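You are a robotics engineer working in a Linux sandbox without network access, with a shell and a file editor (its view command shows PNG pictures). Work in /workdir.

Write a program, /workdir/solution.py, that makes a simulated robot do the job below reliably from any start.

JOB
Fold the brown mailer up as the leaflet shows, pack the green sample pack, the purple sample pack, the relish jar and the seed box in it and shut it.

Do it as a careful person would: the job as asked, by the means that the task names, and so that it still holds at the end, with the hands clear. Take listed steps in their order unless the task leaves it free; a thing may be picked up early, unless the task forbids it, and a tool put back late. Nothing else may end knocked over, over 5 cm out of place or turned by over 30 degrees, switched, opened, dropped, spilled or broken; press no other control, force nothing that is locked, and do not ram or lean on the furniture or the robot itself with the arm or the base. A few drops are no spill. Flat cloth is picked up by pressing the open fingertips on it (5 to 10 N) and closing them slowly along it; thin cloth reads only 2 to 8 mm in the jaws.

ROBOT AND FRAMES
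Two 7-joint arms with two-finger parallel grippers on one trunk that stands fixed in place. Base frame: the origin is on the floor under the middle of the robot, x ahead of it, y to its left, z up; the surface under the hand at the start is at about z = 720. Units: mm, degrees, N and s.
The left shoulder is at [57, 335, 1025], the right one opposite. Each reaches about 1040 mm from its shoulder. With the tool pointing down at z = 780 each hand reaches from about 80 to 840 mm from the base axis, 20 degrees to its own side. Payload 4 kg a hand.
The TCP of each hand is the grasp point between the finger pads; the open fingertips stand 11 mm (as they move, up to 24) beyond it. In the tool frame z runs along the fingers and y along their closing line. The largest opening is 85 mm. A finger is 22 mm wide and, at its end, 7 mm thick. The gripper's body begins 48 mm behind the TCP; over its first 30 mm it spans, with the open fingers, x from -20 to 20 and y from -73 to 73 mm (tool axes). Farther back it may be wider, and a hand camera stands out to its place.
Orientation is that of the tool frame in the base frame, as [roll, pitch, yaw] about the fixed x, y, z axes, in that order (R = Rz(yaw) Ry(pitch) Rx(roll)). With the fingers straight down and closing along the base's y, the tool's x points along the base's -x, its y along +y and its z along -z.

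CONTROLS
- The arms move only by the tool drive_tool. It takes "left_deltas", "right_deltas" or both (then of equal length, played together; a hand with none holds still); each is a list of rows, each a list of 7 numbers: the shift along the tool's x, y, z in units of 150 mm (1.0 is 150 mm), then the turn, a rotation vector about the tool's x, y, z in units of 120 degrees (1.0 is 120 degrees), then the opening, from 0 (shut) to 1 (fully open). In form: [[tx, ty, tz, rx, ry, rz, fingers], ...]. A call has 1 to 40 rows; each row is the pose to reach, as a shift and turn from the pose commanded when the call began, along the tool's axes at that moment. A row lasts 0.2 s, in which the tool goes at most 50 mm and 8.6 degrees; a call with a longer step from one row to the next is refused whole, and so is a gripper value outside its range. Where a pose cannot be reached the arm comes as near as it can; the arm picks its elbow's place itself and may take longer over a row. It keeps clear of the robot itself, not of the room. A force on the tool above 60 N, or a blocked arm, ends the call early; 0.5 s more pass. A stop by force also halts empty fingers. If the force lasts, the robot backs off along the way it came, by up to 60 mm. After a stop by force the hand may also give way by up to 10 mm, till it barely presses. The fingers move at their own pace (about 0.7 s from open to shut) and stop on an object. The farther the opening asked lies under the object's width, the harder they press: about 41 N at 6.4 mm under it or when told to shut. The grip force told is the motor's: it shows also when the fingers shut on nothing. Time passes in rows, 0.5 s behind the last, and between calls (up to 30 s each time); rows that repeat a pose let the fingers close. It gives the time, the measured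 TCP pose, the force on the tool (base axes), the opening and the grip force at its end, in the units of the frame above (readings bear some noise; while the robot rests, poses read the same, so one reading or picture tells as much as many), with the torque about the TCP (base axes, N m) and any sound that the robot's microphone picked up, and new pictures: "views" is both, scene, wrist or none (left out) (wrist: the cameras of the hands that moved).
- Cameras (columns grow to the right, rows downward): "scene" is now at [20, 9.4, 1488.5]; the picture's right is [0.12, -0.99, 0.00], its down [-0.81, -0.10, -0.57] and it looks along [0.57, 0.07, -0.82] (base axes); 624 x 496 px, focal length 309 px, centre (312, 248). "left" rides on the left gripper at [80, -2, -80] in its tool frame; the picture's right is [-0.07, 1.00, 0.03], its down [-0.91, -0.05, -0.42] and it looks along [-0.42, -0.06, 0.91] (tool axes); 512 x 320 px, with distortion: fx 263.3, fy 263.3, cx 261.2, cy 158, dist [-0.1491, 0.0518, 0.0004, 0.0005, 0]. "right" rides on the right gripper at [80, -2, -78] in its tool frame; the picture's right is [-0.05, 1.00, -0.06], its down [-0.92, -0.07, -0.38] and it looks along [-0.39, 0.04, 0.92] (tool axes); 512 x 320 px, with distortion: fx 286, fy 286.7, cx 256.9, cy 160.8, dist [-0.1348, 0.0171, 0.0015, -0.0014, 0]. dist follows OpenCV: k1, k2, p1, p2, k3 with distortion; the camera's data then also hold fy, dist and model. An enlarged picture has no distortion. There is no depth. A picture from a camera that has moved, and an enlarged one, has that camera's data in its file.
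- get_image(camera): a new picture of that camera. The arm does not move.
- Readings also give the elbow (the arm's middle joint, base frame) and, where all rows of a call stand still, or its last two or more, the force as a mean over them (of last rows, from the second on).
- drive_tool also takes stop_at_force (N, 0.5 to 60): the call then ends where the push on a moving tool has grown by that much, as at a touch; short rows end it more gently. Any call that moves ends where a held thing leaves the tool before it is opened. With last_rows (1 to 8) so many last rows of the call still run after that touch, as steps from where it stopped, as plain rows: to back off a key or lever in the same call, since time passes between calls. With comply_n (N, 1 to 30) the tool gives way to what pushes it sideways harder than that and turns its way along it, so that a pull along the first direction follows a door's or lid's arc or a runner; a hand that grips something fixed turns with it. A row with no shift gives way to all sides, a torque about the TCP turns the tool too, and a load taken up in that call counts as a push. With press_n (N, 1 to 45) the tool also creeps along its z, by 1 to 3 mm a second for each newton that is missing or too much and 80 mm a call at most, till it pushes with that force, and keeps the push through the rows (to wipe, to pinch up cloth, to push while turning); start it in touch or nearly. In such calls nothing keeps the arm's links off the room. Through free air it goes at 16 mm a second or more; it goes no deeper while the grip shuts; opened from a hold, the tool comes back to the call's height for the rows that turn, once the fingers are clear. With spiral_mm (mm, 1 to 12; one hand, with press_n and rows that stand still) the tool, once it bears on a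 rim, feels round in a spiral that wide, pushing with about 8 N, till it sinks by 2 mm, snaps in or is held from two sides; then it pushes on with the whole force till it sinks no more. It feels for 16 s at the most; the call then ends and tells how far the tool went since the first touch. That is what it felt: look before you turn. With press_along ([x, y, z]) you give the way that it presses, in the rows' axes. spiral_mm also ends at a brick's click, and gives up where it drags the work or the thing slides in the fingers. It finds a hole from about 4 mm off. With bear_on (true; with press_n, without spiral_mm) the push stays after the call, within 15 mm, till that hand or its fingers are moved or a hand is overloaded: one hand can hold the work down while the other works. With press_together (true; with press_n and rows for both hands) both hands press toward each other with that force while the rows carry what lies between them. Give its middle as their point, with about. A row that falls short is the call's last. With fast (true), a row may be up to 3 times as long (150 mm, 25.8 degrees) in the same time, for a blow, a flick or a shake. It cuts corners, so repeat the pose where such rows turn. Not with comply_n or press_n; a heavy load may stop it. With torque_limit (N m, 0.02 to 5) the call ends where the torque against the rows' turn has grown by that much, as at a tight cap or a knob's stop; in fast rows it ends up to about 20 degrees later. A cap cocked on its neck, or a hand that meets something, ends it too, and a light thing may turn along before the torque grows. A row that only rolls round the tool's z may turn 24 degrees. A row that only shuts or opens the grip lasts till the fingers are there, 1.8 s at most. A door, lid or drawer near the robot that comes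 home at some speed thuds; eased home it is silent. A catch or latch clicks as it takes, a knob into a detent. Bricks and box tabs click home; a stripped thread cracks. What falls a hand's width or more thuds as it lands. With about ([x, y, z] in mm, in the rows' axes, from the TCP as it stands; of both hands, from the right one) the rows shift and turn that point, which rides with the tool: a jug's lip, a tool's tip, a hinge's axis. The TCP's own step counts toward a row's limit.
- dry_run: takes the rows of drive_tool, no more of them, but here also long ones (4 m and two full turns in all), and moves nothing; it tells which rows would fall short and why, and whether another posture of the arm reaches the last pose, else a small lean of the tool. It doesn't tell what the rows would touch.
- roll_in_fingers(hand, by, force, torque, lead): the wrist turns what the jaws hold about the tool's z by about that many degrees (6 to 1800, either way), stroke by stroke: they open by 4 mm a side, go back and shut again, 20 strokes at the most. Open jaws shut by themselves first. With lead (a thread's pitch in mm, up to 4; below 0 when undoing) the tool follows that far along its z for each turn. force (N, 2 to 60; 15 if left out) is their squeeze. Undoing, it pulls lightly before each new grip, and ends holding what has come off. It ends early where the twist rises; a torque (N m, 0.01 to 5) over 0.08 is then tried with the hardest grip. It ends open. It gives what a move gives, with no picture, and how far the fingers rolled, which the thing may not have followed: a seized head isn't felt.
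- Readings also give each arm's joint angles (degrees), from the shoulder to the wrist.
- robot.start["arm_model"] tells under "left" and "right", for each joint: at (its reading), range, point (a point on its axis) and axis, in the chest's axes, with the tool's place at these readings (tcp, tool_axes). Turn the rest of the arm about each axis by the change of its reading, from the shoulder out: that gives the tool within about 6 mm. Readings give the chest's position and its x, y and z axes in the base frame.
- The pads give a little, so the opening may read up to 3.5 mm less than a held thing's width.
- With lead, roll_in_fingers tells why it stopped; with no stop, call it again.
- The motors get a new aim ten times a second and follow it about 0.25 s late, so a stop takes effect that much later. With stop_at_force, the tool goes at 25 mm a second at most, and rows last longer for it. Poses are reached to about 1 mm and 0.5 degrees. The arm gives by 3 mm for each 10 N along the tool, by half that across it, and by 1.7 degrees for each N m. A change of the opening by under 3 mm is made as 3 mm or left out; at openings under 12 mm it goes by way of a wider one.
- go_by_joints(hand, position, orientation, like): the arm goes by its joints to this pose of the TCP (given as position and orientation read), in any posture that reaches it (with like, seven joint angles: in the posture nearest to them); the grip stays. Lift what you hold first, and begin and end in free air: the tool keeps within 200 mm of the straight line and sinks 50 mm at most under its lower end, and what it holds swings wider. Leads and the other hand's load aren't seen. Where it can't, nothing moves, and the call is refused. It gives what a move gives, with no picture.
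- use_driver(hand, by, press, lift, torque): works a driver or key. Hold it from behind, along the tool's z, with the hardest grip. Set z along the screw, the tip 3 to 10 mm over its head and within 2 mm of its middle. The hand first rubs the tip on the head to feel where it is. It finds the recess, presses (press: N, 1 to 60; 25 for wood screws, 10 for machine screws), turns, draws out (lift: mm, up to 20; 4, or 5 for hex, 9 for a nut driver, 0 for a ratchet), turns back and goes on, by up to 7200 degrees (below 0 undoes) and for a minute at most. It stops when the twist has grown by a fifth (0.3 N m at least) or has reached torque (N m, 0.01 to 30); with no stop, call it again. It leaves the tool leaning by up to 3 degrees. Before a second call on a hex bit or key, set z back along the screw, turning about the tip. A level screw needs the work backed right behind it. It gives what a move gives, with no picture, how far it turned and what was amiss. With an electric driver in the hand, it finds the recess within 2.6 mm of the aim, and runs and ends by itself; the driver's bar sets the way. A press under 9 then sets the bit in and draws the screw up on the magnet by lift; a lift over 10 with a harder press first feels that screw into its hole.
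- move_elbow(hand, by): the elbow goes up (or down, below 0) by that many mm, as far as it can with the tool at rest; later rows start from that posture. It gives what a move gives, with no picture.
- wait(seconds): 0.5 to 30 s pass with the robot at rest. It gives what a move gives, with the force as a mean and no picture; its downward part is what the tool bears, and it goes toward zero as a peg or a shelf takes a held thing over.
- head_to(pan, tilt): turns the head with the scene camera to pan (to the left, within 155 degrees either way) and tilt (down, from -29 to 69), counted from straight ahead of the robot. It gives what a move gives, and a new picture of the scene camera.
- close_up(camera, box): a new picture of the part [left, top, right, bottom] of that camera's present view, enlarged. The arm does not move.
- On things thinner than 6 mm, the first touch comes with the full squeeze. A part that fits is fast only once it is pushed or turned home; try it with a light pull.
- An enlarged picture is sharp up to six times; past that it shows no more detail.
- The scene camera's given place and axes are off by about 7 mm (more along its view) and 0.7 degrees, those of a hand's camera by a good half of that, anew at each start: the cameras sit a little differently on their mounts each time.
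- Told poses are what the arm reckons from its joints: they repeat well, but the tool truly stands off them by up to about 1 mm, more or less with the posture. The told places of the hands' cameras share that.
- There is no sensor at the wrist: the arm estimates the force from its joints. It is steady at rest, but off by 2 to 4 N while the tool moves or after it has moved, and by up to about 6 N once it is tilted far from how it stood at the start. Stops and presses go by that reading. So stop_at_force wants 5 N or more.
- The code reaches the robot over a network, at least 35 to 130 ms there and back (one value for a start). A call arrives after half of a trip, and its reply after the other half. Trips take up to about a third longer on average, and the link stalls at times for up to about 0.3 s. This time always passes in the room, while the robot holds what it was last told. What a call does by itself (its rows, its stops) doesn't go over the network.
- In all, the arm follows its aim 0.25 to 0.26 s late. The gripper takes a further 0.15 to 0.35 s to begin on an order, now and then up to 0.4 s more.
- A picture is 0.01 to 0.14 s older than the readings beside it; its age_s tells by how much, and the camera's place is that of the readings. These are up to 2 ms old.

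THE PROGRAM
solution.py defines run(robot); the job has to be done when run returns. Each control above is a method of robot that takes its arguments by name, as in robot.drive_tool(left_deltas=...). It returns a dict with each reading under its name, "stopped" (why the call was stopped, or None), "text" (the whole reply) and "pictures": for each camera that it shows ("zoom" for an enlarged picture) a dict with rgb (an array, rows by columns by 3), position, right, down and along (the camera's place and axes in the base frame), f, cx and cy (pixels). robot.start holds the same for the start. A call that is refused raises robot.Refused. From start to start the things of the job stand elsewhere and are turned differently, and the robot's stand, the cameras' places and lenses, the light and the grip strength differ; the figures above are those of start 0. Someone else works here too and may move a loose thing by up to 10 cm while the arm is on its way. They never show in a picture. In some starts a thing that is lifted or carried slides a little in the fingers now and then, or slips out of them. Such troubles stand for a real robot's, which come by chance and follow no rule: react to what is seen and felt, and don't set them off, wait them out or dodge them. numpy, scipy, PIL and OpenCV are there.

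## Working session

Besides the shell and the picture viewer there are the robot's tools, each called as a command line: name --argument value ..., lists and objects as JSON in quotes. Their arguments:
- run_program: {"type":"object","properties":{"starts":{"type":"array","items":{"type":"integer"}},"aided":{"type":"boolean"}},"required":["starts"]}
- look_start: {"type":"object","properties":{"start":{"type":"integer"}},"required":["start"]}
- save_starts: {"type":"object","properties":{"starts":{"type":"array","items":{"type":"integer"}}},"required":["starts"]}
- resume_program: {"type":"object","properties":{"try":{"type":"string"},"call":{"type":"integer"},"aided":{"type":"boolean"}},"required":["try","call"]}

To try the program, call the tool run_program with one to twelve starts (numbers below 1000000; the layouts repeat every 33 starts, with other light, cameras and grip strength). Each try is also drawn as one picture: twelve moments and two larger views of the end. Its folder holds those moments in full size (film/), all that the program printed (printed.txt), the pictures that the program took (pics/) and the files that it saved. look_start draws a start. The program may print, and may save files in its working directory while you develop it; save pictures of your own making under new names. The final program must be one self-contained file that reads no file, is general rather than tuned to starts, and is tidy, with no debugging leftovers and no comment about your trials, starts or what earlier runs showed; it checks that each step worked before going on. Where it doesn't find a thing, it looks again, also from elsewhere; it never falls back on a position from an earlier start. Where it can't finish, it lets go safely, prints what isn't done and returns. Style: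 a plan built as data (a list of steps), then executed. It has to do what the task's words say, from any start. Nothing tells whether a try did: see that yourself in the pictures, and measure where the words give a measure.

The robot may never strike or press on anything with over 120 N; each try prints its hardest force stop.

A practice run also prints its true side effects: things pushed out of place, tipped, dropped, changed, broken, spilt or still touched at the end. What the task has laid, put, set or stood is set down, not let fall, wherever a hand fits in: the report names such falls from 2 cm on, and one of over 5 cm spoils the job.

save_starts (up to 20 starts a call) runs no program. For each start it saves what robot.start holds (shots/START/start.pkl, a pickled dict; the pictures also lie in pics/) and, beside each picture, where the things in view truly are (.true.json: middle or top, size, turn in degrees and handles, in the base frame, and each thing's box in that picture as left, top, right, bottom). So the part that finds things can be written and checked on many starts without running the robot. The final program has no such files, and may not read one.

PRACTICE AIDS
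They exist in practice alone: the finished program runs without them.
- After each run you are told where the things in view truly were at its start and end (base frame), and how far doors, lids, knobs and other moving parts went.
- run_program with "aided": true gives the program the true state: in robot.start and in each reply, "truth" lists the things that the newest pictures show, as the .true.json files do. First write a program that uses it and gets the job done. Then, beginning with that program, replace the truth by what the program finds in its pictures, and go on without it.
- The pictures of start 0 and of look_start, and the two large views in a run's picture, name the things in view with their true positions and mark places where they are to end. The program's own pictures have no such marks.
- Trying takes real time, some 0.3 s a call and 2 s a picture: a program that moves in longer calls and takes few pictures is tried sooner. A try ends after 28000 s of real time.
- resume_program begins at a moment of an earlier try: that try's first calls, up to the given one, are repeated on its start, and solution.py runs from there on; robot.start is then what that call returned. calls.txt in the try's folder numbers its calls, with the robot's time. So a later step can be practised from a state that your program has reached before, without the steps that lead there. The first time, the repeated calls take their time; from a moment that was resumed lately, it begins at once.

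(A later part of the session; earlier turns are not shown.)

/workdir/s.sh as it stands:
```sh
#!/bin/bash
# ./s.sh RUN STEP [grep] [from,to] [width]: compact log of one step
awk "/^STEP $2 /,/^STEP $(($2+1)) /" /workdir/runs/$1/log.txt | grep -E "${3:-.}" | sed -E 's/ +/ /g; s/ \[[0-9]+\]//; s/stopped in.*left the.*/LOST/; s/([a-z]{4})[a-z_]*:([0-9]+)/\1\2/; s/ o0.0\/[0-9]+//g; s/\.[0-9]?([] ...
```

```bash
cd /workdir && wc src/*.py && cat src/7_plan.py
```

```text
  264  1293 10724 src/1_rig.py
  113   750  5355 src/2_model.py
  266  1727 14057 src/3_see.py
  191  1087  9436 src/4_job.py
  408  2576 20324 src/5_fold.py
  213  1394 10731 src/6_goods.py
  137   679  5900 src/7_plan.py
 1592  9506 76527 total
# ---------------------------------------------------------------------------------------------------- checks
# A check looks at the work and tells how far it is amiss: 0 is right, and up to 1 will do after the last try.

EAR_RANGE, UPRIGHT = (70, 120), (82, 100)
SIDE_PANELS = ("outer wall", "wall top", "inner wall")


def set_aside(job, name):
    job.find(name)
    return in_the_way(job, name) / 30


def lies_at(job, spot):
    job.locate()
    return max(0, astray(job, spot) - 1)


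def folded(job, ranges, also=(), more_views=()):
    """ranges gives the angles that some panels should have; also names others that may have moved."""
    job.locate([*ranges, *also], more_views)
    return max(max(0, low - job.angles[name], job.angles[name] - high) for name, (low, high) in ranges.items()) / 6


def side_locked(job, hand):
    names = [f"{hand} {panel}" for panel in SIDE_PANELS]
    if folded(job, {names[0]: UPRIGHT}):
        job.locked.discard(hand)
        job.locate(names)
    elif hand in job.locked:
        job.angles.update(dict.fromkeys(names + ["front wall", "back wall", f"{hand} front ear", f"{hand} back ear"], 90.0))
        return 0
    return math.inf


def packed(job, name):
    """A thing that has slipped into the box should be taken once more and set in its place."""
    job.locate()
    thing = job.find(name)
    off = np.abs(within(job.M, thing.point)[:2] - PACKING[name].slot(thing))
    return int(off[0] > 14 or off[1] > thing.length / 3) if job.in_box(thing.point) else math.inf


def lid_shut(job):
    """A lid that stands ajar hardly shows from above, so a hand's camera looks at it from the side."""
    from_the_side = []
    amiss = folded(job, {"lid": (LID_LOW, 95)}) and math.inf
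    if not amiss:
        job.rig.travel({"right": [job.at("right", (150, 40, 120), (45, 0), 180)]}, 0)
        from_the_side.append(job.view("right"))
        job.rig.go_home()
        amiss = folded(job, {"lid": (86, 95)}, more_views=from_the_side)
    if amiss:
        job.locate(["tuck flap", "lid"], from_the_side)
    return amiss


# ---------------------------------------------------------------------------------------------------- the plan

# act and check are each a function with its arguments. A step without a check raises Trouble by itself.
Step = namedtuple("Step", "what act check tries", defaults=(None, 3))

PLAN = [
    Step("find the mailer", (find_mailer,)),
    Step("find the goods", (find_goods,)),
    *[Step(f"clear the {name} out of the way", (park, name), (set_aside, name), 5) for name in GOODS],
    Step("turn the blank's front to the robot", (steer,), (lies_at, "work_spot"), 6),
    Step("raise the front wall", (raise_front,),
         (folded, {"front wall": (80, 105)}, ["left front ear", "right front ear"])),
    Step("draw the blank near", (slide_to, "near_spot"), (lies_at, "near_spot")),
    Step("crease the tuck flap", (crease_tuck,), (folded, {"tuck flap": (14, 80)})),
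    Step("raise the back wall", (raise_back,), (folded, {"back wall": (77, 100)}, ["left back ear", "right back ear"])),
    Step("slide the mailer back", (slide_to, "work_spot"), (lies_at, "work_spot")),
    *[Step(f"fold the {hand} ears in", (fold_ears, hand),
           (folded, {f"{hand} back ear": EAR_RANGE, f"{hand} front ear": EAR_RANGE}, ["back wall", "front wall"]))
      for hand in HANDS],
    *[Step(f"raise the {hand} side wall", (raise_side, hand),
           (folded, {f"{hand} outer wall": (22, 95)}, [f"{hand} inner wall", "back wall"])) for hand in HANDS],
    *[Step(f"roll the {hand} inner wall in", (roll_side, hand), (side_locked, hand), 6) for hand in HANDS],
    *[Step(f"pack the {name}", (pack, name), (packed, name), 5) for name in GOODS],
    *[Step(f"fold the {hand} wing of the lid", (fold_wing, hand), (folded, {f"{hand} lid wing": (88, 120)}))
      for hand in HANDS],
    Step("tuck the flap in and shut the lid", (shut_lid,), (lid_shut,)),
]


def let_go(job):
    """Sets down what a hand carries, frees the card, and draws both hands up and home."""
    rig = job.rig
    if job.load and rig.squeeze(job.load[0].hand) > 1.5:
        hand = job.load[0].hand
        with contextlib.suppress(Trouble):
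            drop = rig.tip(hand)[2] - job.table - PACKING[job.load[1].name].height
            rig.drive({hand: [frame(-drop * Z) @ rig.aim[hand]]}, step=4, touch=8)
    job.load = None
    for hand in HANDS:
        if math.dist(rig.aim[hand][:3, 3], HOME[hand][:3, 3]) < 5:
            continue
        with contextlib.suppress(Trouble):
            if rig.opening(hand) > 1.2:
                rig.set_jaws(hand, max(26, rig.opening(hand) + 6))
            rig.drive({hand: [rig.aim[hand] @ frame(-70 * Z)]}, step=15)
            rig.drive({hand: [frame(max(0, job.table + 240 - rig.tip(hand)[2]) * Z) @ rig.aim[hand]]})
    with contextlib.suppress(Trouble):
        rig.go_home()


def carry_out(job, step):
    """Tries a step till its check is content. Tells whether the work can go on."""
    for job.retries in range(step.tries):
        amiss = math.inf
        try:
            step.act[0](job, *step.act[1:])
            job.rig.go_home()
            amiss = 0
        except Trouble as trouble:
            print(f"Trying to {step.what}: {trouble}")
            let_go(job)
        if step.check:
            try:
                amiss = step.check[0](job, *step.check[1:])
            except Trouble as trouble:
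                print(f"After trying to {step.what}: {trouble}")
                let_go(job)
                amiss = math.inf
        if amiss == 0:
            break
    return amiss <= 1


def run(robot):
    job = Job(robot)
    for number, step in enumerate(PLAN):
        if not carry_out(job, step):
            let_go(job)
            print("Not done: " + "; ".join(left.what for left in PLAN[number:]) + ".")
            return
    print("The mailer is folded, packed and shut.")
```

```bash
cd /workdir && cat src/6_goods.py
```

```text
# ---------------------------------------------------------------------------------------------------- the goods

# How each of the goods is held for packing: how far the fingers close under its width, their tips' height over its
# foot, how far they sit off its middle, the hand's lean, and its turns against the thing. Then where it goes in the
# box, and how far in front of that place it comes down.
Packing = namedtuple("Packing", "pinch height ahead lean turns slot entry")
PACKING = {
    "green sample pack": Packing(3.6, 13, 0, 18, (90, 270), lambda t: (t.width / 2 - 76, 52 - t.length / 2), 8),
    "purple sample pack": Packing(3.6, 13, 0, 18, (90, 270), lambda t: (76 - t.width / 2, 52 - t.length / 2), 8),
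    "relish jar": Packing(2, 22, 0, 18, range(0, 360, 30), lambda t: (0, 52 - t.width / 2), 7),
    "seed box": Packing(3.6, 8, 10, 0, (0, 180), lambda t: (0, t.width / 2 - 47), 0),
}
WALL_GRIP_OVER_GOODS = 30
CARRY_HEIGHT, OVER_WALL, LOOK_BACK = 44, 82, 75
OUT_OF_THE_WAY = 82
DEEP_LANE, SHALLOW = 30, 9


class Grasp(namedtuple("Grasp", "hand turn lean tilt packs")):
    """A way to hold a thing; packs tells whether it can go into the box so."""

    def span(self, thing):
        return (thing.width if self.turn % 180 else thing.length) + 0.11 * abs(self.tilt)

    def pose(self, thing, back=0):
        packing, heading = PACKING[thing.name], thing.yaw + self.turn
        tip = apply(place(thing.point, heading), (packing.ahead * self.packs, 0, packing.height))
        return leaning(tip, heading, self.lean, self.span(thing), self.tilt) @ frame(-back * Z)


def obstacles(job, name):
    """Points on all that a hand should keep off while it handles that thing. Unknown things count as tall."""
    points = [job.map.clutter[::2] + height * Z for height in range(0, 300, 30)]
    for solid in job.mailer() + [thing.bulk() for thing in job.things.values() if thing.name != name]:
        points += [np.linspace(a, b, 9) for a, b in itertools.combinations(solid, 2)]
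    return cKDTree(np.vstack(points))


def strain(grasp, thing, around):
    """How far a grasp is beyond the arm's easy range or comes too near the obstacles; 0 for a sound one."""
    finger = grasp.span(thing) / 2 + 12
    balls = np.array([(0, finger, 0, 15), (0, -finger, 0, 15), (0, 55, -60, 28), (0, -55, -60, 28),
                      (80, 0, -98, 28), (0, 0, -120, 58), (0, 0, -210, 58), (0, 0, -300, 62)])
    total = 0.0
    for T in (grasp.pose(thing), grasp.pose(thing, LOOK_BACK)):
        total += 20 * max(0, -ease(grasp.hand, T))
        total += np.maximum(0, balls[:, 3] - around.query(apply(T, balls[:, :3]), distance_upper_bound=70)[0]).sum()
    return total


def packing_grasps(name):
    return [Grasp(hand, turn, PACKING[name].lean, 0, True) for hand in HANDS for turn in PACKING[name].turns]


def packing_grasp(job, thing, around):
    """The easiest sound grasp with which the thing can go straight into the box, if there is one."""
    own_side = within(job.work_spot, thing.point)[0]
    sound = [grasp for grasp in packing_grasps(thing.name)
             if own_side * SIDE[grasp.hand] > -60 and strain(grasp, thing, around) == 0]
    return max(sound, key=lambda grasp: ease(grasp.hand, grasp.pose(thing)), default=None)


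def blank_distance(job):
    """For each cell of the map, how far it is from where the blank will be moved and folded."""
    frames = [job.M] if job.locked else steering(job, wrap(yaw_of(job.work_spot) - yaw_of(job.M))) + [job.near_spot]
    return job.map.distance_from([np.vstack(mailer_solids(M, FLAT)) for M in frames])


def parking(job, thing, around):
    """A grasp, and the thing as that grasp can set it down: out of the blank's way and ready to be packed."""
    others = job.map.distance_from([other.bulk() for other in job.things.values() if other.name != thing.name])
    free = (job.map.room > 55) & (blank_distance(job) > OUT_OF_THE_WAY + 10) & (others > 65)
    spots = job.map.grid[::3, ::3][free[::3, ::3]]
    spots = sorted(spots, key=lambda p: math.dist(p, thing.point) + 1.5 * math.dist(p, job.work_spot[:3, 3]))
    turns = range(0, 360, 90 if GOODS[thing.name].length else 30)
    tilts = (0, -18, 18) if thing.length > 1.8 * thing.width else (0,)

    def cost(grasp):
        return (strain(grasp, thing, around) + abs(grasp.lean) / 10 + abs(grasp.tilt) + 40 * (grasp.span(thing) > 67)
                - min(60, ease(grasp.hand, grasp.pose(thing))) / 20)

    grasps = [Grasp(*way, False) for way in itertools.product(HANDS, turns, (15, 0, -15, -28, -40, -50), tilts)]
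    for grasp in sorted(grasps, key=cost)[:40]:
        for spot, heading in itertools.product(spots, (90, 120, 60, 150, 30, 0, -30, -60, -90)):
            parked = thing._replace(point=spot, yaw=SIDE[grasp.hand] * heading - grasp.turn)
            if (ease(grasp.hand, grasp.pose(parked)) > 0 and strain(grasp, parked, around) == 0
                    and packing_grasp(job, parked, around)):
                return grasp, parked
    raise Trouble(f"there is no free place for the {thing.name}")


def close_on(rig, hand, opening):
    """Closes the fingers to this opening, or a little further if they do not hold there. Tells whether they do.

    Fingers that creep on from a bare touch can crush a light carton, so each attempt is one move from well open.
    """
    for further in (0, 2.5, 5):
        rig.set_jaws(hand, opening - further)
        if rig.squeeze(hand) > 3.5:
            return True
        rig.set_jaws(hand, opening + 10)
    return False


def pick(job, thing, grasp):
    """Looks at the thing from close by and takes it. Returns it as it lay.

    Where the hand's camera misses it time and again, the place at which the scene camera has just seen it holds.
    """
    rig, hand, boxed = job.rig, grasp.hand, job.in_box(thing.point)
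    rig.travel({hand: [grasp.pose(thing, back) for back in ((170, LOOK_BACK) if boxed else (LOOK_BACK,))]}, FULL_OPENING)
    seen = job.look_for(thing.name, job.view(hand).balance(job.mailer() + thing.solids()), thing.point, (30, 30))
    if seen and abs(wrap(seen.yaw - thing.yaw, 180)) < 25:
        thing = job.note(seen._replace(yaw=thing.yaw + wrap(seen.yaw - thing.yaw, 180)))
    elif job.retries < 2:
        raise Trouble(f"the {thing.name} is no longer where it was")
    span = grasp.span(thing)
    rig.drive({hand: [(grasp.pose(thing, 40), span + (7 if boxed else 18))]})
    if rig.drive({hand: [grasp.pose(thing)]}, step=5, touch=9):
        raise Trouble(f"a finger met something on its way to the {thing.name}")
    if not close_on(rig, hand, span - PACKING[thing.name].pinch):
        raise Trouble(f"the fingers found no {thing.name}")
    job.load = grasp, thing
    return thing


def raised(thing, height):
    return thing._replace(point=thing.point + height * Z)


def way_out(job, grasp, thing):
    """The thing's stations from where it stands to the lane beside the box; with the blank flat, only upward."""
    if not job.locked:
        return [raised(thing, 10), raised(thing, CARRY_HEIGHT)]
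    side, (x, y, z) = SIDE[grasp.hand], within(job.M, thing.point)
    lane = max(290, side * x)

    def station(point, heading=None):
        yaw = thing.yaw if heading is None else side * heading - grasp.turn
        return thing._replace(point=apply(job.M, point), yaw=yaw)

    if not job.in_box(thing.point):
        return [raised(thing, 10), raised(thing, CARRY_HEIGHT), station((side * lane, y, CARRY_HEIGHT))]
    entry = y - PACKING[thing.name].entry
    return [station((x, y, z + 4)), station((x, entry, z + 6)),
            station((x, entry - (OVER_WALL - z) * tan(grasp.lean), OVER_WALL)),
            station((side * 170, -60, OVER_WALL), 150), station((side * 290, -40, CARRY_HEIGHT), 130)]


def set_down(job, goal, nudge=0.0):
    """Carries the held thing to where goal shows it, lowers it till it stands, and lets go.

    With nudge, the opened fingers then rise a little and slide it that far along the box.
    """
    (grasp, thing), rig = job.load, job.rig
    hand, boxed = grasp.hand, job.in_box(goal.point)
    if boxed and job.in_box(thing.point):
        way, guarded = [raised(thing, 8), raised(goal, 8)], 2
    else:
        way, guarded = way_out(job, grasp, thing) + way_out(job, grasp, goal)[::-1], 3 if boxed else 1
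    way = [grasp.pose(station) for station in way + [raised(goal, -0.5)]]
    rig.travel({hand: way[:-guarded]}, step=25, carrying=True)
    if rig.squeeze(hand) < 1.5:
        raise Trouble(f"the {thing.name} slipped out of the fingers")
    job.load, job.things[thing.name] = (grasp, goal), goal
    rig.drive({hand: way[-guarded:]}, step=4, touch=8, carrying=True)
    short = (rig.pose(hand) - grasp.pose(goal))[2, 3]
    if boxed and short > 14:
        job.load = grasp, raised(goal, short)
        set_down(job, thing)
        raise Trouble(f"the {thing.name} met something on its way into the box")
    rig.set_jaws(hand, rig.opening(hand) + (5 if boxed else 16))
    job.load = None
    if nudge:
        across = nudge * job.M[:3, 0]
        job.things[thing.name] = goal._replace(point=goal.point + across)
        rig.drive({hand: [frame(SHALLOW * Z + share * across) @ rig.aim[hand] for share in (0, 1)]}, step=5)
    rig.drive({hand: [rig.aim[hand] @ frame(-back * Z) for back in (10, 25, 50, 150 if boxed else LOOK_BACK)]})


def shift_aside(job, thing):
    grasp, parked = parking(job, thing, obstacles(job, thing.name))
    held = pick(job, thing, grasp)
    set_down(job, held._replace(point=parked.point, yaw=parked.yaw))


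def in_the_way(job, name):
    """How far the thing lies inside the room that the blank needs."""
    return max(0.0, OUT_OF_THE_WAY - job.map.value(blank_distance(job), job.things[name].point))


def park(job, name):
    """Sets the thing aside if it is in the blank's way or cannot be packed from where it lies."""
    if in_the_way(job, name) or not packing_grasp(job, job.things[name], obstacles(job, name)):
        shift_aside(job, job.find(name))


def pack(job, name):
    draw_back(job)
    thing = job.find(name)
    around = obstacles(job, name)
    if not job.in_box(thing.point) and not packing_grasp(job, thing, around):
        shift_aside(job, thing)
        job.rig.go_home()
        thing = job.find(name)
    grasp = packing_grasp(job, thing, around) or min(packing_grasps(name), key=lambda g: strain(g, thing, around))
    held = pick(job, thing, grasp)
    x, y = PACKING[name].slot(held)
    # The knuckles fit between the side walls only near the box's middle. In the box, the hand's camera faces the front.
    lane = np.clip(x, -DEEP_LANE, DEEP_LANE)
    set_down(job, held._replace(point=apply(job.M, (lane, y, CARD)), yaw=yaw_of(job.M) - 90 - grasp.turn), x - lane)
```

```bash
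cd /workdir && ./s.sh 052_start32 18 | tail -n +60 | head -70; ./s.sh 052_start32 19; ./s.sh 052_start32 20; ./s.sh 052_start32 21
```

```text
 #312 set_down1408 l[-29 17 15] F[1 1 2] o34.6/7 sam[500,-30,738]y-90t0
STEP 19 #343 pack the purple sample pack
 #344 look738 pic54 
 SEE purp s [656 336] y9 w35 m0.83 err[-0 -2] y-0 w-0.9
 PICK purp left 270 18 0 True
 #345 pick1353 l[-352 172 96] F[-1 -1 0] o85.1/0 
 #346 pick1354 pic55 
 SEE purp l [656 340] y9 w36 m0.81 err[-0 1] y0 w0.8
 #347 pick1360 l[-370 170 53] F[-2 -1 2] o53.1/0 
 #348 pick1361 l[-382 169 16] F[-1 -1 1] o53.1/0 
 #349 clos1340 l[-382 168 14] F[-1 0 2] o34.6/7 
 #350 set_down1404 l[30 -17 95] F[1 0 1] o34.6/7 sam[470,-74,816]y90t0
 #351 set_down1408 l[30 16 17] F[1 1 4] o34.6/8 sam[504,-74,738]y90t0
 #352 set_down1414 l[30 15 16] F[0 -1 1] o40.3/0 
 #353 set_down1419 l[58 15 25] F[0 0 2] o40.3/0 M=487,-48,719y-90t0 sam[503,-3,738]y-91t0 sam[504,-100,738]y93t0
 #354 set_down1420 l[58 -30 168 ] F[2 0 2] o40.0/0 
 #355 go_home260 lJ[-62,27,-93,92,27,88,78] 
 #357 loca715 pic56 
 LOC [ 0 1 -0] edge0.99
 #358 look738 pic57 
 SEE purp s [504 -98] y93 w37 m0.82 err[0 1] y0 w1.0
STEP 20 #358 pack the relish jar
STEP 20 #358 pack the relish jar
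 #359 look738 pic58 
 SEE reli s [ 837 -233 ] y1 w44 m0.80 err[-3 1 ] y0 w-1.1
 PICK reli right 150 18 0 True
 #360 pick1353 r[173 327 103] F[-3 0 2] o85.1/0 
 #361 pick1354 pic59 
 SEE reli r [ 836 -232] y1 w44 m0.74 err[-4 1] y0 w-1.8
 #362 pick1360 r[178 338 63] F[0 0 0] o63.4/0 
 #363 pick1361 r[184 348 25] F[-1 1 1] o63.4/0 
 #364 clos1340 r[185 349 22] F[-1 1 1] o45.4/18 
 #365 set_down1404 r[-0 -2 104] F[-1 -2 0] o45.4/16 rel[489,-46,816]y-44t0
 #366 set_down1408 r[-0 19 40] F[0 1 0] o45.4/17 M=487,-47,719y-90t0 sam[504,-99,738]y93t0 rel[511,-46,752]y-45t0 stopped in row 20 (right h
 #367 set_down1404 r[184 350 65] F[-1 -1 0] o45.4/17 rel[841,-234,777]y-73t0
 #368 set_down1404 r[184 350 31] F[-3 0 0] o45.4/17 rel[841,-234,743]y-73t0
 #369 set_down1408 r[184 351 22] F[-1 2 2] o45.4/17 rel[842,-234,734]y-73t0
 #370 set_down1414 r[184 349 23] F[-2 0 0] o61.4/0 
 #371 set_down1420 r[173 328 95] F[-1 0 -1] o61.4/0 
SAY Trying to pack the relish jar: the relish jar met something on its way into the box
 #372 let_go:1555 r[172 328 97] F[-1 0 0] o67.5/0 
 #373 let_go:1556 r[163 310 163] F[-2 2 0] o67.5/0 
 #374 let_go:1557 r[162 308 239] F[-1 1 0] o67.5/0 
 #375 go_home260 rJ[-63,21,-86,92,21,86,86] 
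 #377 loca715 pic60 
 LOC [ 0 1 -0] edge0.99
 #378 look738 pic61 
 SEE reli s [ 837 -232] y1 w44 m0.80 err[-3 1] y0 w-1.1
 #379 look738 pic62 
 SEE reli s [ 837 -232] y1 w44 m0.80 err[-3 1] y0 w-1.2
 PICK reli right 150 18 0 True
 #380 pick1353 r[173 327 103] F[-1 0 1] o85.1/0 
 #381 pick1354 pic63 
 SEE reli r [ 837 -231] y1 w44 m0.75 err[-4 2] y0 w-1.9
 #382 pick1360 r[178 338 63 ] F[0 0 1] o63.4/0 
 #383 pick1361 r[184 349 24] F[-1 1 0] o63.4/0 
 #384 clos1340 r[184 350 22] F[-1 1 1] o45.4/17 
 #385 set_down1404 r[0 -3 103] F[-1 0 1] o45.4/17 rel[488,-46,815]y-45t0
 #386 set_down1408 r[-0 22 33] F[-1 -2 6] o45.4/17 M=490,-45,719y-91t0 sam[506,1,737]y-92t0 sam[506,-98,738]y93t0 rel[514,-45,745]y-45t0 sto
 #387 set_down1414 r[-0 21 34] F[-3 0 1] o50.9/0 sam[506,3,738]y-92t0 rel[513,-45,737]y-46t0
 #388 set_down1420 r[1 -25 175] F[-3 -1 0] o50.9/0 
 #389 go_home260 rJ[-61,26,-91,92,25,88,80] 
 #391 loca715 pic64 
 LOC [0 1 0] edge0.99
 #392 look738 pic65 
 SEE reli s [511 -43] y-1 w47 m0.86 err[-1 1] y0 w1.3
STEP 21 #392 pack the seed box
STEP 21 #392 pack the seed box
 #393 look738 pic66 
 SEE seed s [ 751 -442] y109 w40 m0.82 err[0 1] y0 w-1.2
 PICK seed right 0 0 0 True
 #394 pick1353 r[386 262 89] F[-1 2 4] o85.1/0 
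 #395 pick1354 pic67 
 SEE seed r [ 750 -443] y109 w42 m0.82 err[-0 0] y-0 w0.1
 #396 pick1360 r[387 260 53] F[-1 0 1] o81.3/0 
 #397 pick1361 r[387 260 13] F[-2 0 1] o81.3/0 
 #398 clos1340 r[387 260 8] F[-3 -2 3] o64.0/10 
 #399 set_down1404 r[0 -36 90] F[-2 2 2] o63.7/10 see[464,-44,807]y180t0
 #400 set_down1408 r[-0 -36 12 ] F[-2 -1 6] o64.0/10 sam[506,5,738]y-94t0 see[464,-43,729]y180t0
 #401 set_down1414 r[0 -36 12] F[-1 0 0] o69.1/0 see[464,-44,729]y180t0
 #402 set_down1420 r[0 -36 162] F[-1 -1 2] o69.1/0 
 #403 go_home260 rJ[-63,24,-90,92,24,87,80] 
 #405 loca715 pic68 
 LOC [0 1 0] edge1.00
 #406 look738 pic69 
 SEE seed s [468 -47] y-0 w36 m0.52 err[ 4 -3] y-0 w-5.8
STEP 22 #406 fold the left wing of the lid
```

```bash
cd /workdir && ./s.sh 052_start7 18 | head -50; cat s.sh
```

```text
STEP 18 #283 pack the green sample pack
 #284 look738 pic33 
 SEE gree s [534 314] y76 w33 m0.75 err[ 0 -1] y1 w-0.9
 PICK gree left 270 18 0 True
 #285 pick1353 l[-369 63 95] F[2 1 1] o85.1/0 
 #286 pick1354 pic34 
 SEE gree l [534 316] y76 w34 m0.76 err[0 0] y1 w0.2
 #287 pick1360 l[-374 49 52] F[1 0 1] o51.3/0 
 #288 pick1361 l[-377 37 15] F[2 2 1] o51.3/0 
 #289 clos1340 l[-377 36 13] F[2 2 2] o32.4/9 sam[535,317,742]y-104t0
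 #290 set_down1404 l[-30 -13 94] F[0 -1 0] o32.4/9 sam[484,-31,823]y90t0
 #291 set_down1408 l[-30 19 16 ] F[-1 0 1] o32.4/9 sam[518,-31,745]y90t0
 #292 set_down1414 l[-30 19 15] F[0 0 -1] o37.3/0 
 #293 set_down1419 l[-59 18 25] F[0 0 0] o37.3/0 M=499,-49,727y-90t0 sam[519,-3,745]y85t0
 #294 set_down1420 l[-59 -28 168] F[1 1 -1] o37.3/0 
 #295 go_home260 lJ[-63,24,-89,92,24,87,82] 
 #297 loca715 pic35 
 LOC [0 0 0] edge1.00
 #298 look738 pic36 
 SEE gree s [519 -3] y85 w33 m0.77 err[ 0 -0] y-0 w-0.3
 #299 look738 pic37 
 SEE gree s [519 -3] y85 w33 m0.78 err[ 0 -0] y0 w-0.4
 PICK gree right 90 18 0 True
 #300 pick1353 r[-48 -6 98] F[0 0 -1] o85.1/0 
 #301 pick1354 pic38 
 SEE gree r [519 -3] y85 w34 m0.82 err[ 0 -0] y-0 w0.5
 #302 pick1360 r[-46 7 53] F[-1 1 -1] o40.0/0 M=499,-48,727y-90t0
 #303 pick1361 r[-46 19 21] F[1 1 0] o40.0/0 M=499,-47,727y-90t0 sam[519,-2,745]y85t0 stopped in row 8 (right hand): the force on the tool c
SAY Trying to pack the green sample pack: a finger met something on its way to the green sample pack
 #304 let_go:1555 r[-46 17 21] F[1 1 0] o46.0/0 sam[519,-1,745]y85t0
 #305 let_go:1556 r[-48 -3 88] F[-1 0 -1] o46.0/0 
 #306 let_go:1557 r[-48 -3 240] F[0 0 -2] o46.0/0 
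 #307 go_home260 rJ[-62,19,-84,92,19,85,87] 
 #309 loca715 pic39 
 LOC [ 0 0 -0] edge1.00
 #310 look738 pic40 
 SEE gree s [519 -1] y84 w33 m0.76 err[ 0 -0] y-1 w-0.3
 #311 look738 pic41 
 SEE gree s [519 -1] y85 w33 m0.78 err[ 0 -0] y-0 w-0.4
 PICK gree right 90 18 0 True
 #312 pick1353 r[-47 -6 98] F[0 -1 -1] o85.1/0 
 #313 pick1354 pic42 
 SEE gree r [519 -1] y85 w34 m0.83 err[ 0 -0] y0 w0.2
 #314 pick1360 r[-45 7 54] F[0 -1 0] o40.0/0 
 #315 pick1361 r[-47 19 21] F[0 -3 7] o40.0/1 M=500,-46,727y-90t0 sam[520,-1,745]y85t0
 #316 clos1340 r[-48 20 21 ] F[-1 -1 7] o32.9/8 M=500,-47,727y-90t0 sam[520,1,745]y85t0
 #317 set_down1404 r[-45 20 23] F[0 0 -2] o32.9/7 sam[520,-2,748]y85t1
 #318 set_down1408 r[-29 20 20] F[0 1 -1] o32.4/7 sam[520,-17,745]y90t0 stopped in row 7 (right hand): the force on the tool changed by as m
 #319 set_down1414 r[-30 19 21] F[0 1 -1] o37.3/0 sam[519,-17,745]y90t0
 #320 set_down1419 r[-59 19 30] F[2 1 0] o37.5/0 M=501,-37,727y-91t0 sam[520,8,745]y85t0
#!/bin/bash
# ./s.sh RUN STEP [grep] [from,to] [width]: compact log of one step
awk "/^STEP $2 /,/^STEP $(($2+1)) /" /workdir/runs/$1/log.txt | grep -E "${3:-.}" | sed -E 's/ +/ /g; s/ \[[0-9]+\]//; s/stopped in.*left the.*/LOST/; s/([a-z]{4})[a-z_]*:([0-9]+)/\1\2/; s/ o0.0\/[0-9]+//g; s/\.[0-9]?([] ])/\1/g; s/ (sam|rel|see)\[[^ ]*/&/g' | sed -n "${4:-1,60}p" | cut -c1-${5:-140}
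```

```bash
cd /workdir && for r in runs/049_* runs/052_*; do b=$(basename $r); for s in 18 19; do echo -n "$b $s: "; ./s.sh $b $s 'set_down' 1,5 200 | sed -n '2p;4p' | sed -E 's/set_down[0-9]+//; s/F\[[^]]*\]//' | tr '\n' ' ' | cut -c1-190; echo; done; done
```

```text
049_start1 18:  #279  l[-30 18 15]  o32.8/9 sam[508,56,732]y-91t0  #281  l[-59 18 25]  o38.1/0 M=489,31,713y-91t0 sam[510,83,732]y-93t0 

049_start1 19:  #294  r[29 18 16]  o32.8/9 sam[508,1,732]y89t0  #296  r[59 19 26 ]  o38.1/0 M=490,29,713y-91t0 sam[510,81,732]y-93t0 sam[509,-26,732]y92t0 

049_start10 18:  #287  l[-30 14 16]  o36.9/8 sam[525,58,738]y90t0  #289  l[-57 14 25]  o42.6/0 M=511,30,720y-91t0 sam[527,82,738]y85t0 

049_start10 19:  #302  l[30 14 16]  o36.9/8 sam[526,0,738]y-91t0  #304  l[57 14 25]  o42.6/0 M=512,28,720y-91t0 sam[527,81,738]y85t0 sam[526,-24,738]y-85t0 

049_start11 18:  #343  r[-29 17 16]  o34.1/6 sam[508,-39,749]y-89t0  #345  r[-58 17 25]  o39.6/0 M=491,-67,730y-89t0 sam[509,-13,749]y-93t0 

049_start11 19:  #358  l[29 17 16]  o34.1/5 sam[509,-96,749]y91t0  #360  l[58 17 25]  o38.7/0 M=491,-68,730y-89t0 sam[509,-14,749]y-93t0 sam[510,-122,749]y95t0 

049_start12 18:  #276  l[-30 16 15]  o34.3/10 sam[502,-42,731]y91t0  #278  l[-57 16 24]  o38.7/0 M=487,-69,713y-89t0 sam[503,-16,730]y85t0 

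049_start12 19:  #309  l[29 16 16]  o34.3/10 sam[502,-99,731]y-89t0  #311  l[57 16 25]  o40.0/0 M=487,-71,713y-89t0 sam[503,-17,730]y85t0 sam[503,-124,730]y-84t0 

049_start13 18:  #294  l[-199 275 13 ]  o35.6/10 sam[781,185,728]y90t0  #296  l[-200 238 80]  o52.0/0  

049_start13 19:  #321  r[30 16 16 ]  o35.9/11 sam[527,-45,731]y-88t0  #323  r[58 15 25]  o41.1/0 M=509,-21,713y-89t0 sam[522,33,731]y88t0 sam[527,-70,731]y-84t0 

049_start14 18:  #383  l[-29 17 15]  o32.8/8 sam[528,7,730]y-91t0  #385  l[-59 17 25]  o38.4/0 M=511,-18,713y-91t0 sam[530,34,730]y-96t0 

049_start14 19:  #398  r[29 17 16]  o33.2/12 sam[529,-47,730]y89t0  #400  r[58 17 25]  o38.8/0 M=511,-24,713y-90t0 sam[530,29,730]y-96t0 sam[529,-73,730]y94t0 

049_start15 18:  #289  l[-30 19 16]  o32.8/8 sam[529,8,739]y-91t0  #291  l[-59 18 25 ]  o38.0/0 M=510,-14,722y-91t0 sam[531,34,739]y-96t0 

049_start15 19:  #304  l[29 19 16]  o32.5/9 sam[529,-44,739]y-92t0  #306  l[59 18 25 ]  o38.0/1 M=510,-24,722y-91t0 sam[531,24,739]y-96t0 sam[529,-71,739]y-86t0 

049_start16 18:  #293  l[-30 17 16]  o33.7/11 sam[524,1,738]y-89t0  #295  l[-58 17 25]  o38.8/0 M=509,-27,719y-90t0 sam[524,27,738]y-91t0 

049_start16 19:  #308  l[30 18 16]  o33.7/10 sam[525,-57,738]y-90t0  #310  l[58 17 25]  o39.1/0 M=508,-29,719y-90t0 sam[524,26,738]y-91t0 sam[525,-83,738]y-89t0 

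049_start19 18:  #283  r[-29 18 22]  o32.7/11 M=545,86,718y-105t0 sam[508,-40,735]y91t2 stopped in row 21 (right hand): the force on the tool changed by as much as was asked; the  #285  r[-58 17 31]  o38.3/

049_start19 19:  #352  l[283 -121 23]  o33.3/6 sam[345,-98,744]y0t0  #354  l[283 -121 15]  o50.2/0  

049_start21 18:  #284  l[-30 14 16 ]  o36.9/5 sam[522,61,735]y91t0  #286  l[-56 13 25]  o42.4/0 M=509,36,716y-89t0 sam[522,86,735]y88t0 

049_start21 19:  #299  l[29 14 18]  o36.9/6 sam[522,8,735]y91t0  #301  l[56 14 25]  o42.4/0 M=509,35,716y-89t0 sam[522,85,735]y87t0 sam[523,-16,735]y95t0 

049_start22 18:  #306  l[-29 16 15]  o34.8/7 sam[500,-45,742]y-92t0  #308  l[-58 15 25]  o40.3/0 M=485,-70,722y-92t0 sam[501,-18,742]y-94t0 

049_start22 19:  #321  l[29 16 15]  o34.8/8 sam[499,-101,742]y88t0  #323  l[58 15 25]  o40.3/0 M=485,-73,722y-92t0 sam[501,-20,742]y-94t0 sam[498,-127,742]y92t0 

049_start5 18:  #316  l[-29 16 15]  o34.8/10 sam[523,-12,734]y-92t0  #318  l[-58 16 25]  o39.9/0 M=508,-38,716y-91t0 sam[525,14,734]y-97t0 

049_start5 19:  #331  l[30 16 16]  o34.8/11 sam[522,-69,734]y88t0  #333  l[58 15 25]  o39.9/0 M=507,-41,716y-91t0 sam[525,11,734]y-96t0 sam[522,-95,734]y94t0 

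052_start0 18:  #274  l[-29 15 16]  o35.6/10 sam[505,39,739]y-90t0  #276  l[-57 15 25]  o40.7/0 M=490,12,721y-91t0 sam[507,64,739]y-96t0 

052_start0 19:  #289  l[30 15 15]  o35.6/11 sam[505,-18,739]y89t0  #291  l[57 15 25]  o40.7/0 M=490,10,721y-90t0 sam[507,63,739]y-95t0 sam[506,-43,739]y95t0 

052_start14 18:  #285  l[-30 17 15]  o33.2/12 sam[524,10,730]y-90t0  #287  l[-58 17 25]  o38.8/0 M=508,-17,713y-90t0 sam[526,36,730]y-95t0 

052_start14 19:  #300  r[29 17 16]  o33.2/12 sam[528,-46,730]y90t0  #302  r[58 17 25]  o38.8/0 M=508,-22,713y-90t0 sam[526,33,730]y-95t0 sam[527,-72,730]y95t0 

052_start18 18:  #292  l[-30 15 16]  o36.1/8 sam[524,9,739]y90t0  #294  l[-57 15 25]  o41.6/0 M=507,-19,721y-91t0 sam[523,34,739]y84t0 

052_start18 19:  #307  l[30 15 16]  o36.1/7 sam[523,-47,739]y-91t0  #309  l[58 14 25]  o41.6/0 M=508,-20,721y-90t0 sam[523,32,739]y84t0 sam[523,-73,739]y-85t0 

052_start2 18:  #283  r[-30 -15 94]  o32.6/11 sam[470,-19,817]y-91t0  #285  r[-30 18 19]  o37.1/0 M=486,-50,722y-91t0 sam[503,-20,741]y-91t0 

052_start2 19:  #299  l[30 -16 94]  o32.6/11 sam[471,-75,820]y-91t0  #301  l[29 16 14]  o37.1/0  

052_start20 18:  #302  r[-29 18 18]  o32.7/10 sam[529,8,731]y89t0  #304  r[-58 17 25]  o37.6/0 M=510,-14,713y-91t0 sam[530,35,731]y85t0 

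052_start20 19:  #317  l[30 18 16]  o33.3/8 sam[529,-46,731]y90t0  #319  l[58 17 24]  o38.9/1 M=510,-17,713y-90t0 sam[530,32,731]y85t0 sam[529,-72,731]y95t0 

052_start25 18:  #288  r[235 213 13]  o65.6/8 sam[736,-249,736]y-120t0  #290  r[279 185 73]  o82.5/0  

052_start25 19:  #315  l[30 18 16]  o32.3/11 sam[536,-43,739]y-89t0  #317  l[59 18 25]  o36.7/0 M=515,-15,721y-89t0 sam[534,37,739]y-93t0 sam[536,-70,739]y-84t0 

052_start28 18:  #288  r[-29 17 15]  o34.6/11 sam[508,-42,731]y-91t0  #290  r[-57 16 25]  o40.3/0 M=490,-69,714y-91t0 sam[508,-17,731]y-97t0 

052_start28 19:  #303  l[-244 208 13]  o34.6/11 sam[705,169,728]y-180t0  #305  l[-263 207 87]  o51.2/0  

052_start29 18:  #284  l[-29 16 16]  o35.0/10 sam[500,-41,734]y90t0  #286  l[-58 16 25]  o40.3/0 M=485,-62,717y-91t0 sam[502,-16,734]y84t0 

052_start29 19:  #299  r[29 16 16]  o35.3/12 sam[503,-92,734]y90t0  #301  r[58 16 25]  o40.3/0 M=486,-69,717y-90t0 sam[503,-22,734]y85t0 sam[503,-118,734]y94t0 

052_start30 18:  #266  l[-29 16 19]  o34.8/13 M=488,-67,727y-89t0 sam[504,-37,747]y-89t0  #268  l[-57 16 25]  o40.4/0 M=488,-63,727y-89t0 sam[504,-11,747]y-90t0 

052_start30 19:  #281  l[30 16 16]  o35.2/10 sam[506,-93,747]y-89t0  #283  l[58 16 25]  o40.4/0 M=488,-65,727y-89t0 sam[504,-13,747]y-90t0 sam[507,-119,747]y-87t0 

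052_start31 18:  #272  l[-29 16 16]  o35.1/11 sam[530,-47,734]y87t0  #274  l[-58 16 25]  o40.3/0 M=512,-70,717y-93t0 sam[532,-22,734]y83t0 

052_start31 19:  #287  l[29 17 15]  o35.1/11 sam[526,-100,734]y87t0  #289  l[57 16 25]  o40.7/0 M=512,-71,717y-93t0 sam[531,-23,734]y83t0 sam[526,-125,734]y92t0 

052_start32 18:  #272  l[-30 17 15]  o34.6/8 sam[503,-29,738]y-89t0  #274  l[-58 17 25]  o40.3/0 M=488,-43,719y-90t0 sam[503,-3,738]y-90t0 

052_start32 19:  #351  l[30 16 17]  o34.6/8 sam[504,-74,738]y90t0  #353  l[58 15 25]  o40.3/0 M=487,-48,719y-90t0 sam[503,-3,738]y-91t0 sam[504,-100,738]y93t0 

052_start7 18:  #291  l[-30 19 16 ]  o32.4/9 sam[518,-31,745]y90t0  #293  l[-59 18 25]  o37.3/0 M=499,-49,727y-90t0 sam[519,-3,745]y85t0 

052_start7 19:  #360  r[29 -14 95]  o32.4/8 sam[491,-68,824]y-91t0  #362  r[30 19 16]  o37.3/0 sam[525,-69,745]y-91t0 
```

```bash
cd /workdir && cat src/1_rig.py src/2_model.py
```

```text
"""Folds a mailer up from its flat blank, packs four goods in it and shuts it.

Card springs back, so each fold is taken well past its angle and held there while the other hand keeps the mailer
in place. After every step both hands leave the view, and a model of the mailer or of the goods is fitted to a new
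picture to check the step. The plan is the list of steps at the end of this file. Units: mm, degrees, N and s.
"""
import contextlib
import itertools
import math
import re
from collections import namedtuple

import cv2
import numpy as np
from scipy.spatial import cKDTree
from scipy.spatial.transform import Rotation

# ---------------------------------------------------------------------------------------------------- geometry

X, Y, Z = np.eye(3)


def cos(degrees):
    return math.cos(math.radians(degrees))


def sin(degrees):
    return math.sin(math.radians(degrees))


def tan(degrees):
    return math.tan(math.radians(degrees))


def wrap(degrees, period=360):
    return (degrees + period / 2) % period - period / 2


def bearing(v):
    return math.degrees(math.atan2(v[1], v[0]))


def unit(v):
    return np.asarray(v, float) / np.linalg.norm(v)


def rotation(vector):
    return cv2.Rodrigues(np.radians(np.asarray(vector, float)))[0]


def frame(origin, axes=np.eye(3)):
    T = np.eye(4)
    T[:3, :3], T[:3, 3] = axes, origin
    return T


def place(point, yaw):
    return frame(point, rotation(yaw * Z))


def yaw_of(T):
    return bearing(T[:3, 0])


def apply(T, points):
    return np.asarray(points, float) @ T[:3, :3].T + T[:3, 3]


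def within(T, points):
    """The points as seen from the frame T."""
    return apply(np.linalg.inv(T), points)


def turn_between(A, B):
    return Rotation.from_matrix(A[:3, :3].T @ B[:3, :3]).as_rotvec(degrees=True)


def blend(A, B, share):
    return frame(A[:3, 3] + share * (B - A)[:3, 3], A[:3, :3] @ rotation(share * turn_between(A, B)))


# ---------------------------------------------------------------------------------------------------- the arms

HANDS = ("left", "right")
SIDE = {"left": -1, "right": 1}
OTHER = {"left": "right", "right": "left"}
SHOULDER = {hand: np.array([57.0, -335 * side, 1025]) for hand, side in SIDE.items()}
FULL_OPENING, WRIST_BEHIND_TCP = 85.0, 310.0
FINGER_HALF_WIDTH, FINGER_THICKNESS = 11.0, 6.5
HANGING = np.diag([1.0, -1.0, -1.0])


def tip_reach(opening):
    """How far the fingertips stand beyond the TCP at this opening."""
    return math.sqrt(57.0 ** 2 - (opening / 2 - 6.2) ** 2) - 33.0


def tool_pose(tip, along, camera_side, opening):
    """The pose with the fingertips at tip, the fingers pointing along and the hand's camera toward camera_side."""
    x = unit(camera_side - along * np.dot(camera_side, along))
    return frame(tip - along * tip_reach(opening), np.column_stack([x, np.cross(along, x), along]))


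def swing_to(along):
    """The rotation vector that tips a hanging tool into this direction."""
    axis = np.array([along[1], -along[0], 0.0])
    size = np.linalg.norm(axis)
    return axis / max(size, 1e-9) * math.degrees(math.atan2(size, -along[2]))


def middle_heading(hand, point):
    """Where the hand's camera faces when the wrist's roll is in the middle of its range."""
    return bearing(point - SHOULDER[hand]) + 25 * SIDE[hand]


def posture(hand, T):
    """A pose as position, swing and heading; the heading is counted within the range of that hand's wrist."""
    swing, middle = swing_to(T[:3, 2]), middle_heading(hand, T[:3, 3])
    return np.r_[T[:3, 3], swing[:2], middle + wrap(bearing(rotation(-swing) @ T[:3, 0]) - middle)]


def from_posture(p):
    return frame(p[:3], rotation([p[3], p[4], 0]) @ rotation(p[5] * Z) @ HANGING)


def leaning(tip, heading, lean, opening, tilt=0):
    """The pose whose camera faces heading; the hand leans toward its camera, and tilts along its closing line."""
    axes = rotation(heading * Z) @ rotation(tilt * X) @ rotation(lean * Y) @ HANGING
    return frame(tip - axes[:, 2] * tip_reach(opening), axes)


HOME = {hand: from_posture([400, -330 * side, 1090, 0, 0, 110 * side]) for hand, side in SIDE.items()}
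HOME_JOINTS = [-45, 30, -70, 100, 30, 85, 65]


def ease(hand, T):
    """The margin, in about mm, by which the arm holds this pose while the other hand is at home."""
    wrist, outward = apply(T, -WRIST_BEHIND_TCP * Z), unit((T[:3, 3] - SHOULDER[hand]) * [1, 1, 0])
    stretch = np.linalg.norm(wrist - SHOULDER[hand])
    roll = posture(hand, T)[5] - middle_heading(hand, T[:3, 3])
    return min(712 - stretch, stretch - 280, 3 * (145 - abs(roll)), 400 * (T[:3, 2] @ outward + sin(20)),
               np.linalg.norm((wrist - HOME[OTHER[hand]][:3, 3])[:2]) - 190)


class Trouble(Exception):
    """Something did not go as planned."""


class Rig:
    """The robot, driven through absolute tool poses."""

    def __init__(self, robot):
        self.robot, self.reading, self.clicks = robot, robot.start, 0
        self.aim = {hand: self.pose(hand) for hand in HANDS}
        self.jaws = {hand: self.opening(hand) for hand in HANDS}

    def pose(self, hand):
        axes = Rotation.from_euler("xyz", self.reading[hand + "_orientation"], degrees=True).as_matrix()
        return frame(self.reading[hand + "_position"], axes)

    def opening(self, hand):
        return self.reading[hand + "_opening"]

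    def squeeze(self, hand):
        return self.reading[hand + "_finger_force"]

    def tip(self, hand):
        return apply(self.pose(hand), Z * tip_reach(self.opening(hand)))

    def call(self, control, **arguments):
        try:
            reply = getattr(self.robot, control)(**arguments)
        except self.robot.Refused as refusal:
            raise Trouble(f"{control} was refused: {refusal}")
        self.reading = {**self.reading, **reply}
        self.clicks += sum(line.count("click") for line in reply["text"].splitlines() if line.startswith("heard"))
        return reply

    def wait(self, seconds):
        self.call("wait", seconds=seconds)

    def row(self, hand, pose, opening):
        return [*map(float, within(self.aim[hand], pose[:3, 3]) / 150),
                *map(float, turn_between(self.aim[hand], pose) / 120), float(np.clip(opening / FULL_OPENING, 0, 1))]

    def split(self, paths, step, spin):
        """Cuts the hands' paths into equally many rows, none longer than step and spin."""
        rows = {hand: [(self.aim[hand], self.jaws[hand])] for hand in paths}
        for i in range(max(map(len, paths.values()))):
            legs = {}
            for hand, path in paths.items():
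                station = path[min(i, len(path) - 1)]
                legs[hand] = rows[hand][-1] + (station if isinstance(station, tuple) else (station, rows[hand][-1][1]))
            length = max(max(np.linalg.norm((B - A)[:3, 3]) / step, np.linalg.norm(turn_between(A, B)) / spin)
                         for A, _, B, _ in legs.values())
            shares = np.linspace(0, 1, max(1, math.ceil(length - 1e-6)) + 1)[1:]
            for hand, (A, a, B, b) in legs.items():
                rows[hand] += [(blend(A, B, s), a + (b - a) * s) for s in shares]
        return {hand: r[1:] for hand, r in rows.items()}

    def drive(self, paths, step=40.0, spin=8.0, touch=None, carrying=False):
        """Leads each hand through its stations, in step with the other. Tells whether a touch ended the move.

        A station is a pose, or a pose with the opening to have there. step and spin are per row.
        """
        rows, options = self.split(paths, step, spin), {"stop_at_force": touch} if touch else {}
        first, total = 0, len(next(iter(rows.values())))
        while first < total:
            part = {hand: r[first:first + 40] for hand, r in rows.items()}
            reply = self.call("drive_tool", **{hand + "_deltas": [self.row(hand, *station) for station in p]
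                                               for hand, p in part.items()}, **options)
            stopped = reply["stopped"] or ("a pose was out of reach" if "out of reach" in reply["text"] else None)
            for hand, p in part.items():
                self.aim[hand], self.jaws[hand] = p[-1]
            if not stopped:
                first += 40
                continue
            self.aim.update({hand: self.pose(hand) for hand in (HANDS if "measured" in stopped else part)})
            if touch and "as much as was asked" in stopped:
                return True
            if carrying or "left the tool" not in stopped:
                raise Trouble(stopped)
            # Card that slides off an empty finger is told like a lost load, so the move goes on from that row.
            row = re.search(r"row (\d+)", stopped)
            first = min(first + (int(row.group(1)) - 1 if row else 39), total - 1)
        return False

    def travel(self, goals, opening=None, step=44.0, carrying=False):
        """Moves through free air along lists of poses; each wrist rolls the way round that its joint allows."""
        if opening is not None:
            self.jaws.update(dict.fromkeys(goals, opening))
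        paths = {hand: [posture(hand, self.aim[hand])] for hand in goals}
        for i in range(max(map(len, goals.values()))):
            legs = {hand: (paths[hand][-1], posture(hand, g[min(i, len(g) - 1)])) for hand, g in goals.items()}
            length = max(max(np.linalg.norm((b - a)[:3]) / step, np.linalg.norm((b - a)[3:]) / 8.2)
                         for a, b in legs.values())
            for hand, (a, b) in legs.items():
                paths[hand] += list(np.linspace(a, b, max(1, math.ceil(length)) + 1)[1:])
        self.drive({hand: [from_posture(p) for p in path[1:]] for hand, path in paths.items()}, 49, 8.5,
                   carrying=carrying)

    def set_jaws(self, hand, opening):
        self.drive({hand: [(self.aim[hand], opening)]})

    def reset_arm(self, hand):
        """Brings an arm that is high over the table home by its joints, with its elbow up."""
        orientation = Rotation.from_matrix(HOME[hand][:3, :3]).as_euler("xyz", degrees=True)
        for detour in (70 * Z, 120 * X, 100 * SIDE[hand] * Y, None):
            try:
                self.call("go_by_joints", hand=hand, position=HOME[hand][:3, 3].tolist(),
                          orientation=orientation.tolist(), like=HOME_JOINTS)
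                break
            except Trouble:
                self.travel({hand: [HOME[hand] if detour is None else frame(detour) @ HOME[hand]]})
        self.aim[hand] = HOME[hand]

    def go_home(self):
        away = [hand for hand in HANDS if self.aim[hand] is not HOME[hand]]
        if away:
            self.travel({hand: [HOME[hand]] for hand in away})
        for hand in away:
            self.reset_arm(hand)


# ---------------------------------------------------------------------------------------------------- the things

CARD = 3.0
Panel = namedtuple("Panel", "parent hinge outward outline cut")


def both_sides(half):
    return half + [(-x, y) for x, y in reversed(half)]


def make_panels():
    """The flat blank in the mailer's frame: the origin is under the middle of the base, and y runs toward the lid.

    A panel extends outward from its hinge on its parent. cut is the edge that faces up when the panel stands.
    """
    ear = [(96.5, 59.5), (143, 59.5), (146.5, 63), (146.5, 96), (123, 110), (96.5, 111.5)]
    wing = [(87.5, 117), (100, 121), (112, 130.5), (124, 144.5), (135, 162), (135, 199), (87.5, 216.5)]
    tuck = [(82.5, 224.2), (82.5, 255.5), (80, 265.5), (72.5, 273), (62.5, 275.5)]
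    panels = {
        "base": Panel(None, (0, 0), (0, 1), both_sides([(98, -56.5), (98, 56.5)]), []),
        "front wall": Panel("base", (0, -56.5), (0, -1), both_sides([(96.5, -114), (96.5, -56.5)]),
                            both_sides([(96.5, -114)])),
        "back wall": Panel("base", (0, 56.5), (0, 1), both_sides([(96.5, 56.5), (96.5, 114.5)]), []),
        "lid": Panel("back wall", (0, 114.5), (0, 1), both_sides([(87.5, 114.5), (87.5, 224.2)]), []),
        "tuck flap": Panel("lid", (0, 224.2), (0, 1), both_sides(tuck), both_sides(tuck[-1:])),
    }
    for hand, side in SIDE.items():
        for name, parent, hinge, outline, cut_corners in (
                ("front ear", "front wall", 95, [(x, -y) for x, y in ear], 3),
                ("back ear", "back wall", 95, ear, 3),
                ("lid wing", "lid", 87, wing, 2),
                ("outer wall", "base", 98.2, [(98.2, -58), (156.3, -58), (156.3, 58), (98.2, 58)], 0),
                ("wall top", hand + " outer wall", 156.3, [(156.3, -54), (163.1, -54), (163.1, 54), (156.3, 54)], 0),
                ("inner wall", hand + " wall top", 163.1, [(163.1, -54), (217.5, -51), (217.5, 51), (163.1, 54)], 0)):
            outline = [(side * x, y) for x, y in outline]
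            panels[f"{hand} {name}"] = Panel(parent, (side * hinge, 0), (side, 0), outline, outline[::-1][:cut_corners])
    return panels


PANELS = make_panels()
FLAT = dict.fromkeys(PANELS, 0.0)
SLABS = {name: np.array([(x, y, z) for x, y in panel.outline for z in (0, CARD)]) for name, panel in PANELS.items()}
MIDDLE = np.array([0, 45.0, 0])
LID_LOW = 30  # From this angle on, the scene camera sees the lid against the box alone.


def panel_frames(M, angles):
    """For each panel, the motion from its place in the flat blank to where these angles put it in a mailer at M."""
    frames = {"base": M}
    for name, panel in PANELS.items():
        if panel.parent:
            pivot = np.array([*panel.hinge, CARD / 2])
            axes = rotation(np.array([panel.outward[1], -panel.outward[0], 0]) * angles[name])
            frames[name] = frames[panel.parent] @ frame(pivot - axes @ pivot, axes)
    return frames


def mailer_solids(M, angles, names=PANELS):
    """The mailer as convex solids, each given by its corners."""
    frames = panel_frames(M, angles)
    return [apply(frames[name], SLABS[name]) for name in names]


def block(width, length, height):
    return np.array([(x * width / 2, y * length / 2, z) for x in (-1, 1) for y in (-1, 1) for z in (0, height)])


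def rings(levels, y=0.0):
    return np.array([(radius * cos(a), y + radius * sin(a), z) for radius, z in levels for a in range(0, 360, 15)])


def purple(view):
    """Dark, but neither brown like shaded card nor green."""
    return np.minimum(np.minimum((view.dark - 0.9) / 0.2, 0.9) - 12 * view.yellow, (0.15 - view.green) / 0.1)


def yellow(view):
    """Strongly yellow, or less so where a gleam makes it brighter than the table."""
    return (view.yellow * (1 + 6 * np.clip(-view.dark, 0, 0.4)) - 0.55) / 0.2


# A kind's shape is what shows its colour, in units of its width and height, with x across the width. length is
# in widths, or None for a round thing. The sizes are rough ones that the pictures refine.
Kind = namedtuple("Kind", "shape width length height colour")
PACK = [block(1, 2, 0.5), np.vstack([block(1, 0.36, 0.88), block(0.85, 0.36, 1)])] + [
    rings([(0.44 * cos(a), 0.52 + 0.46 * sin(a)) for a in range(0, 90, 20)], y) for y in (-0.47, 0.47)]
GOODS = {
    "green sample pack": Kind(PACK, 36, 2, 33.5, lambda v: (v.green - 0.2) / 0.12),
    "purple sample pack": Kind(PACK, 36, 2, 33.5, purple),
    "relish jar": Kind([rings([(0.5, 0.76), (0.5, 1)])], 47.5, None, 34, lambda v: (v.gold - 0.42) / 0.15),
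    "seed box": Kind([block(1, 1.55, 1)], 40, 1.55, 18, yellow),
}


class Thing(namedtuple("Thing", "name point yaw width height match")):
    """One of the goods as it was seen: point is the middle of its foot, match how well the picture showed it."""

    @property
    def length(self):
        return self.width * (GOODS[self.name].length or 1)

    def solids(self):
        T = place(self.point, self.yaw)
        return [apply(T, solid * [self.width, self.width, self.height]) for solid in GOODS[self.name].shape]

    def body(self):
        corners = np.vstack(self.solids())
        return np.vstack([corners, corners * [1, 1, 0] + self.point[2] * Z])

    def bulk(self):
        return apply(place(self.point, self.yaw), block(self.width, self.length, self.height))
```

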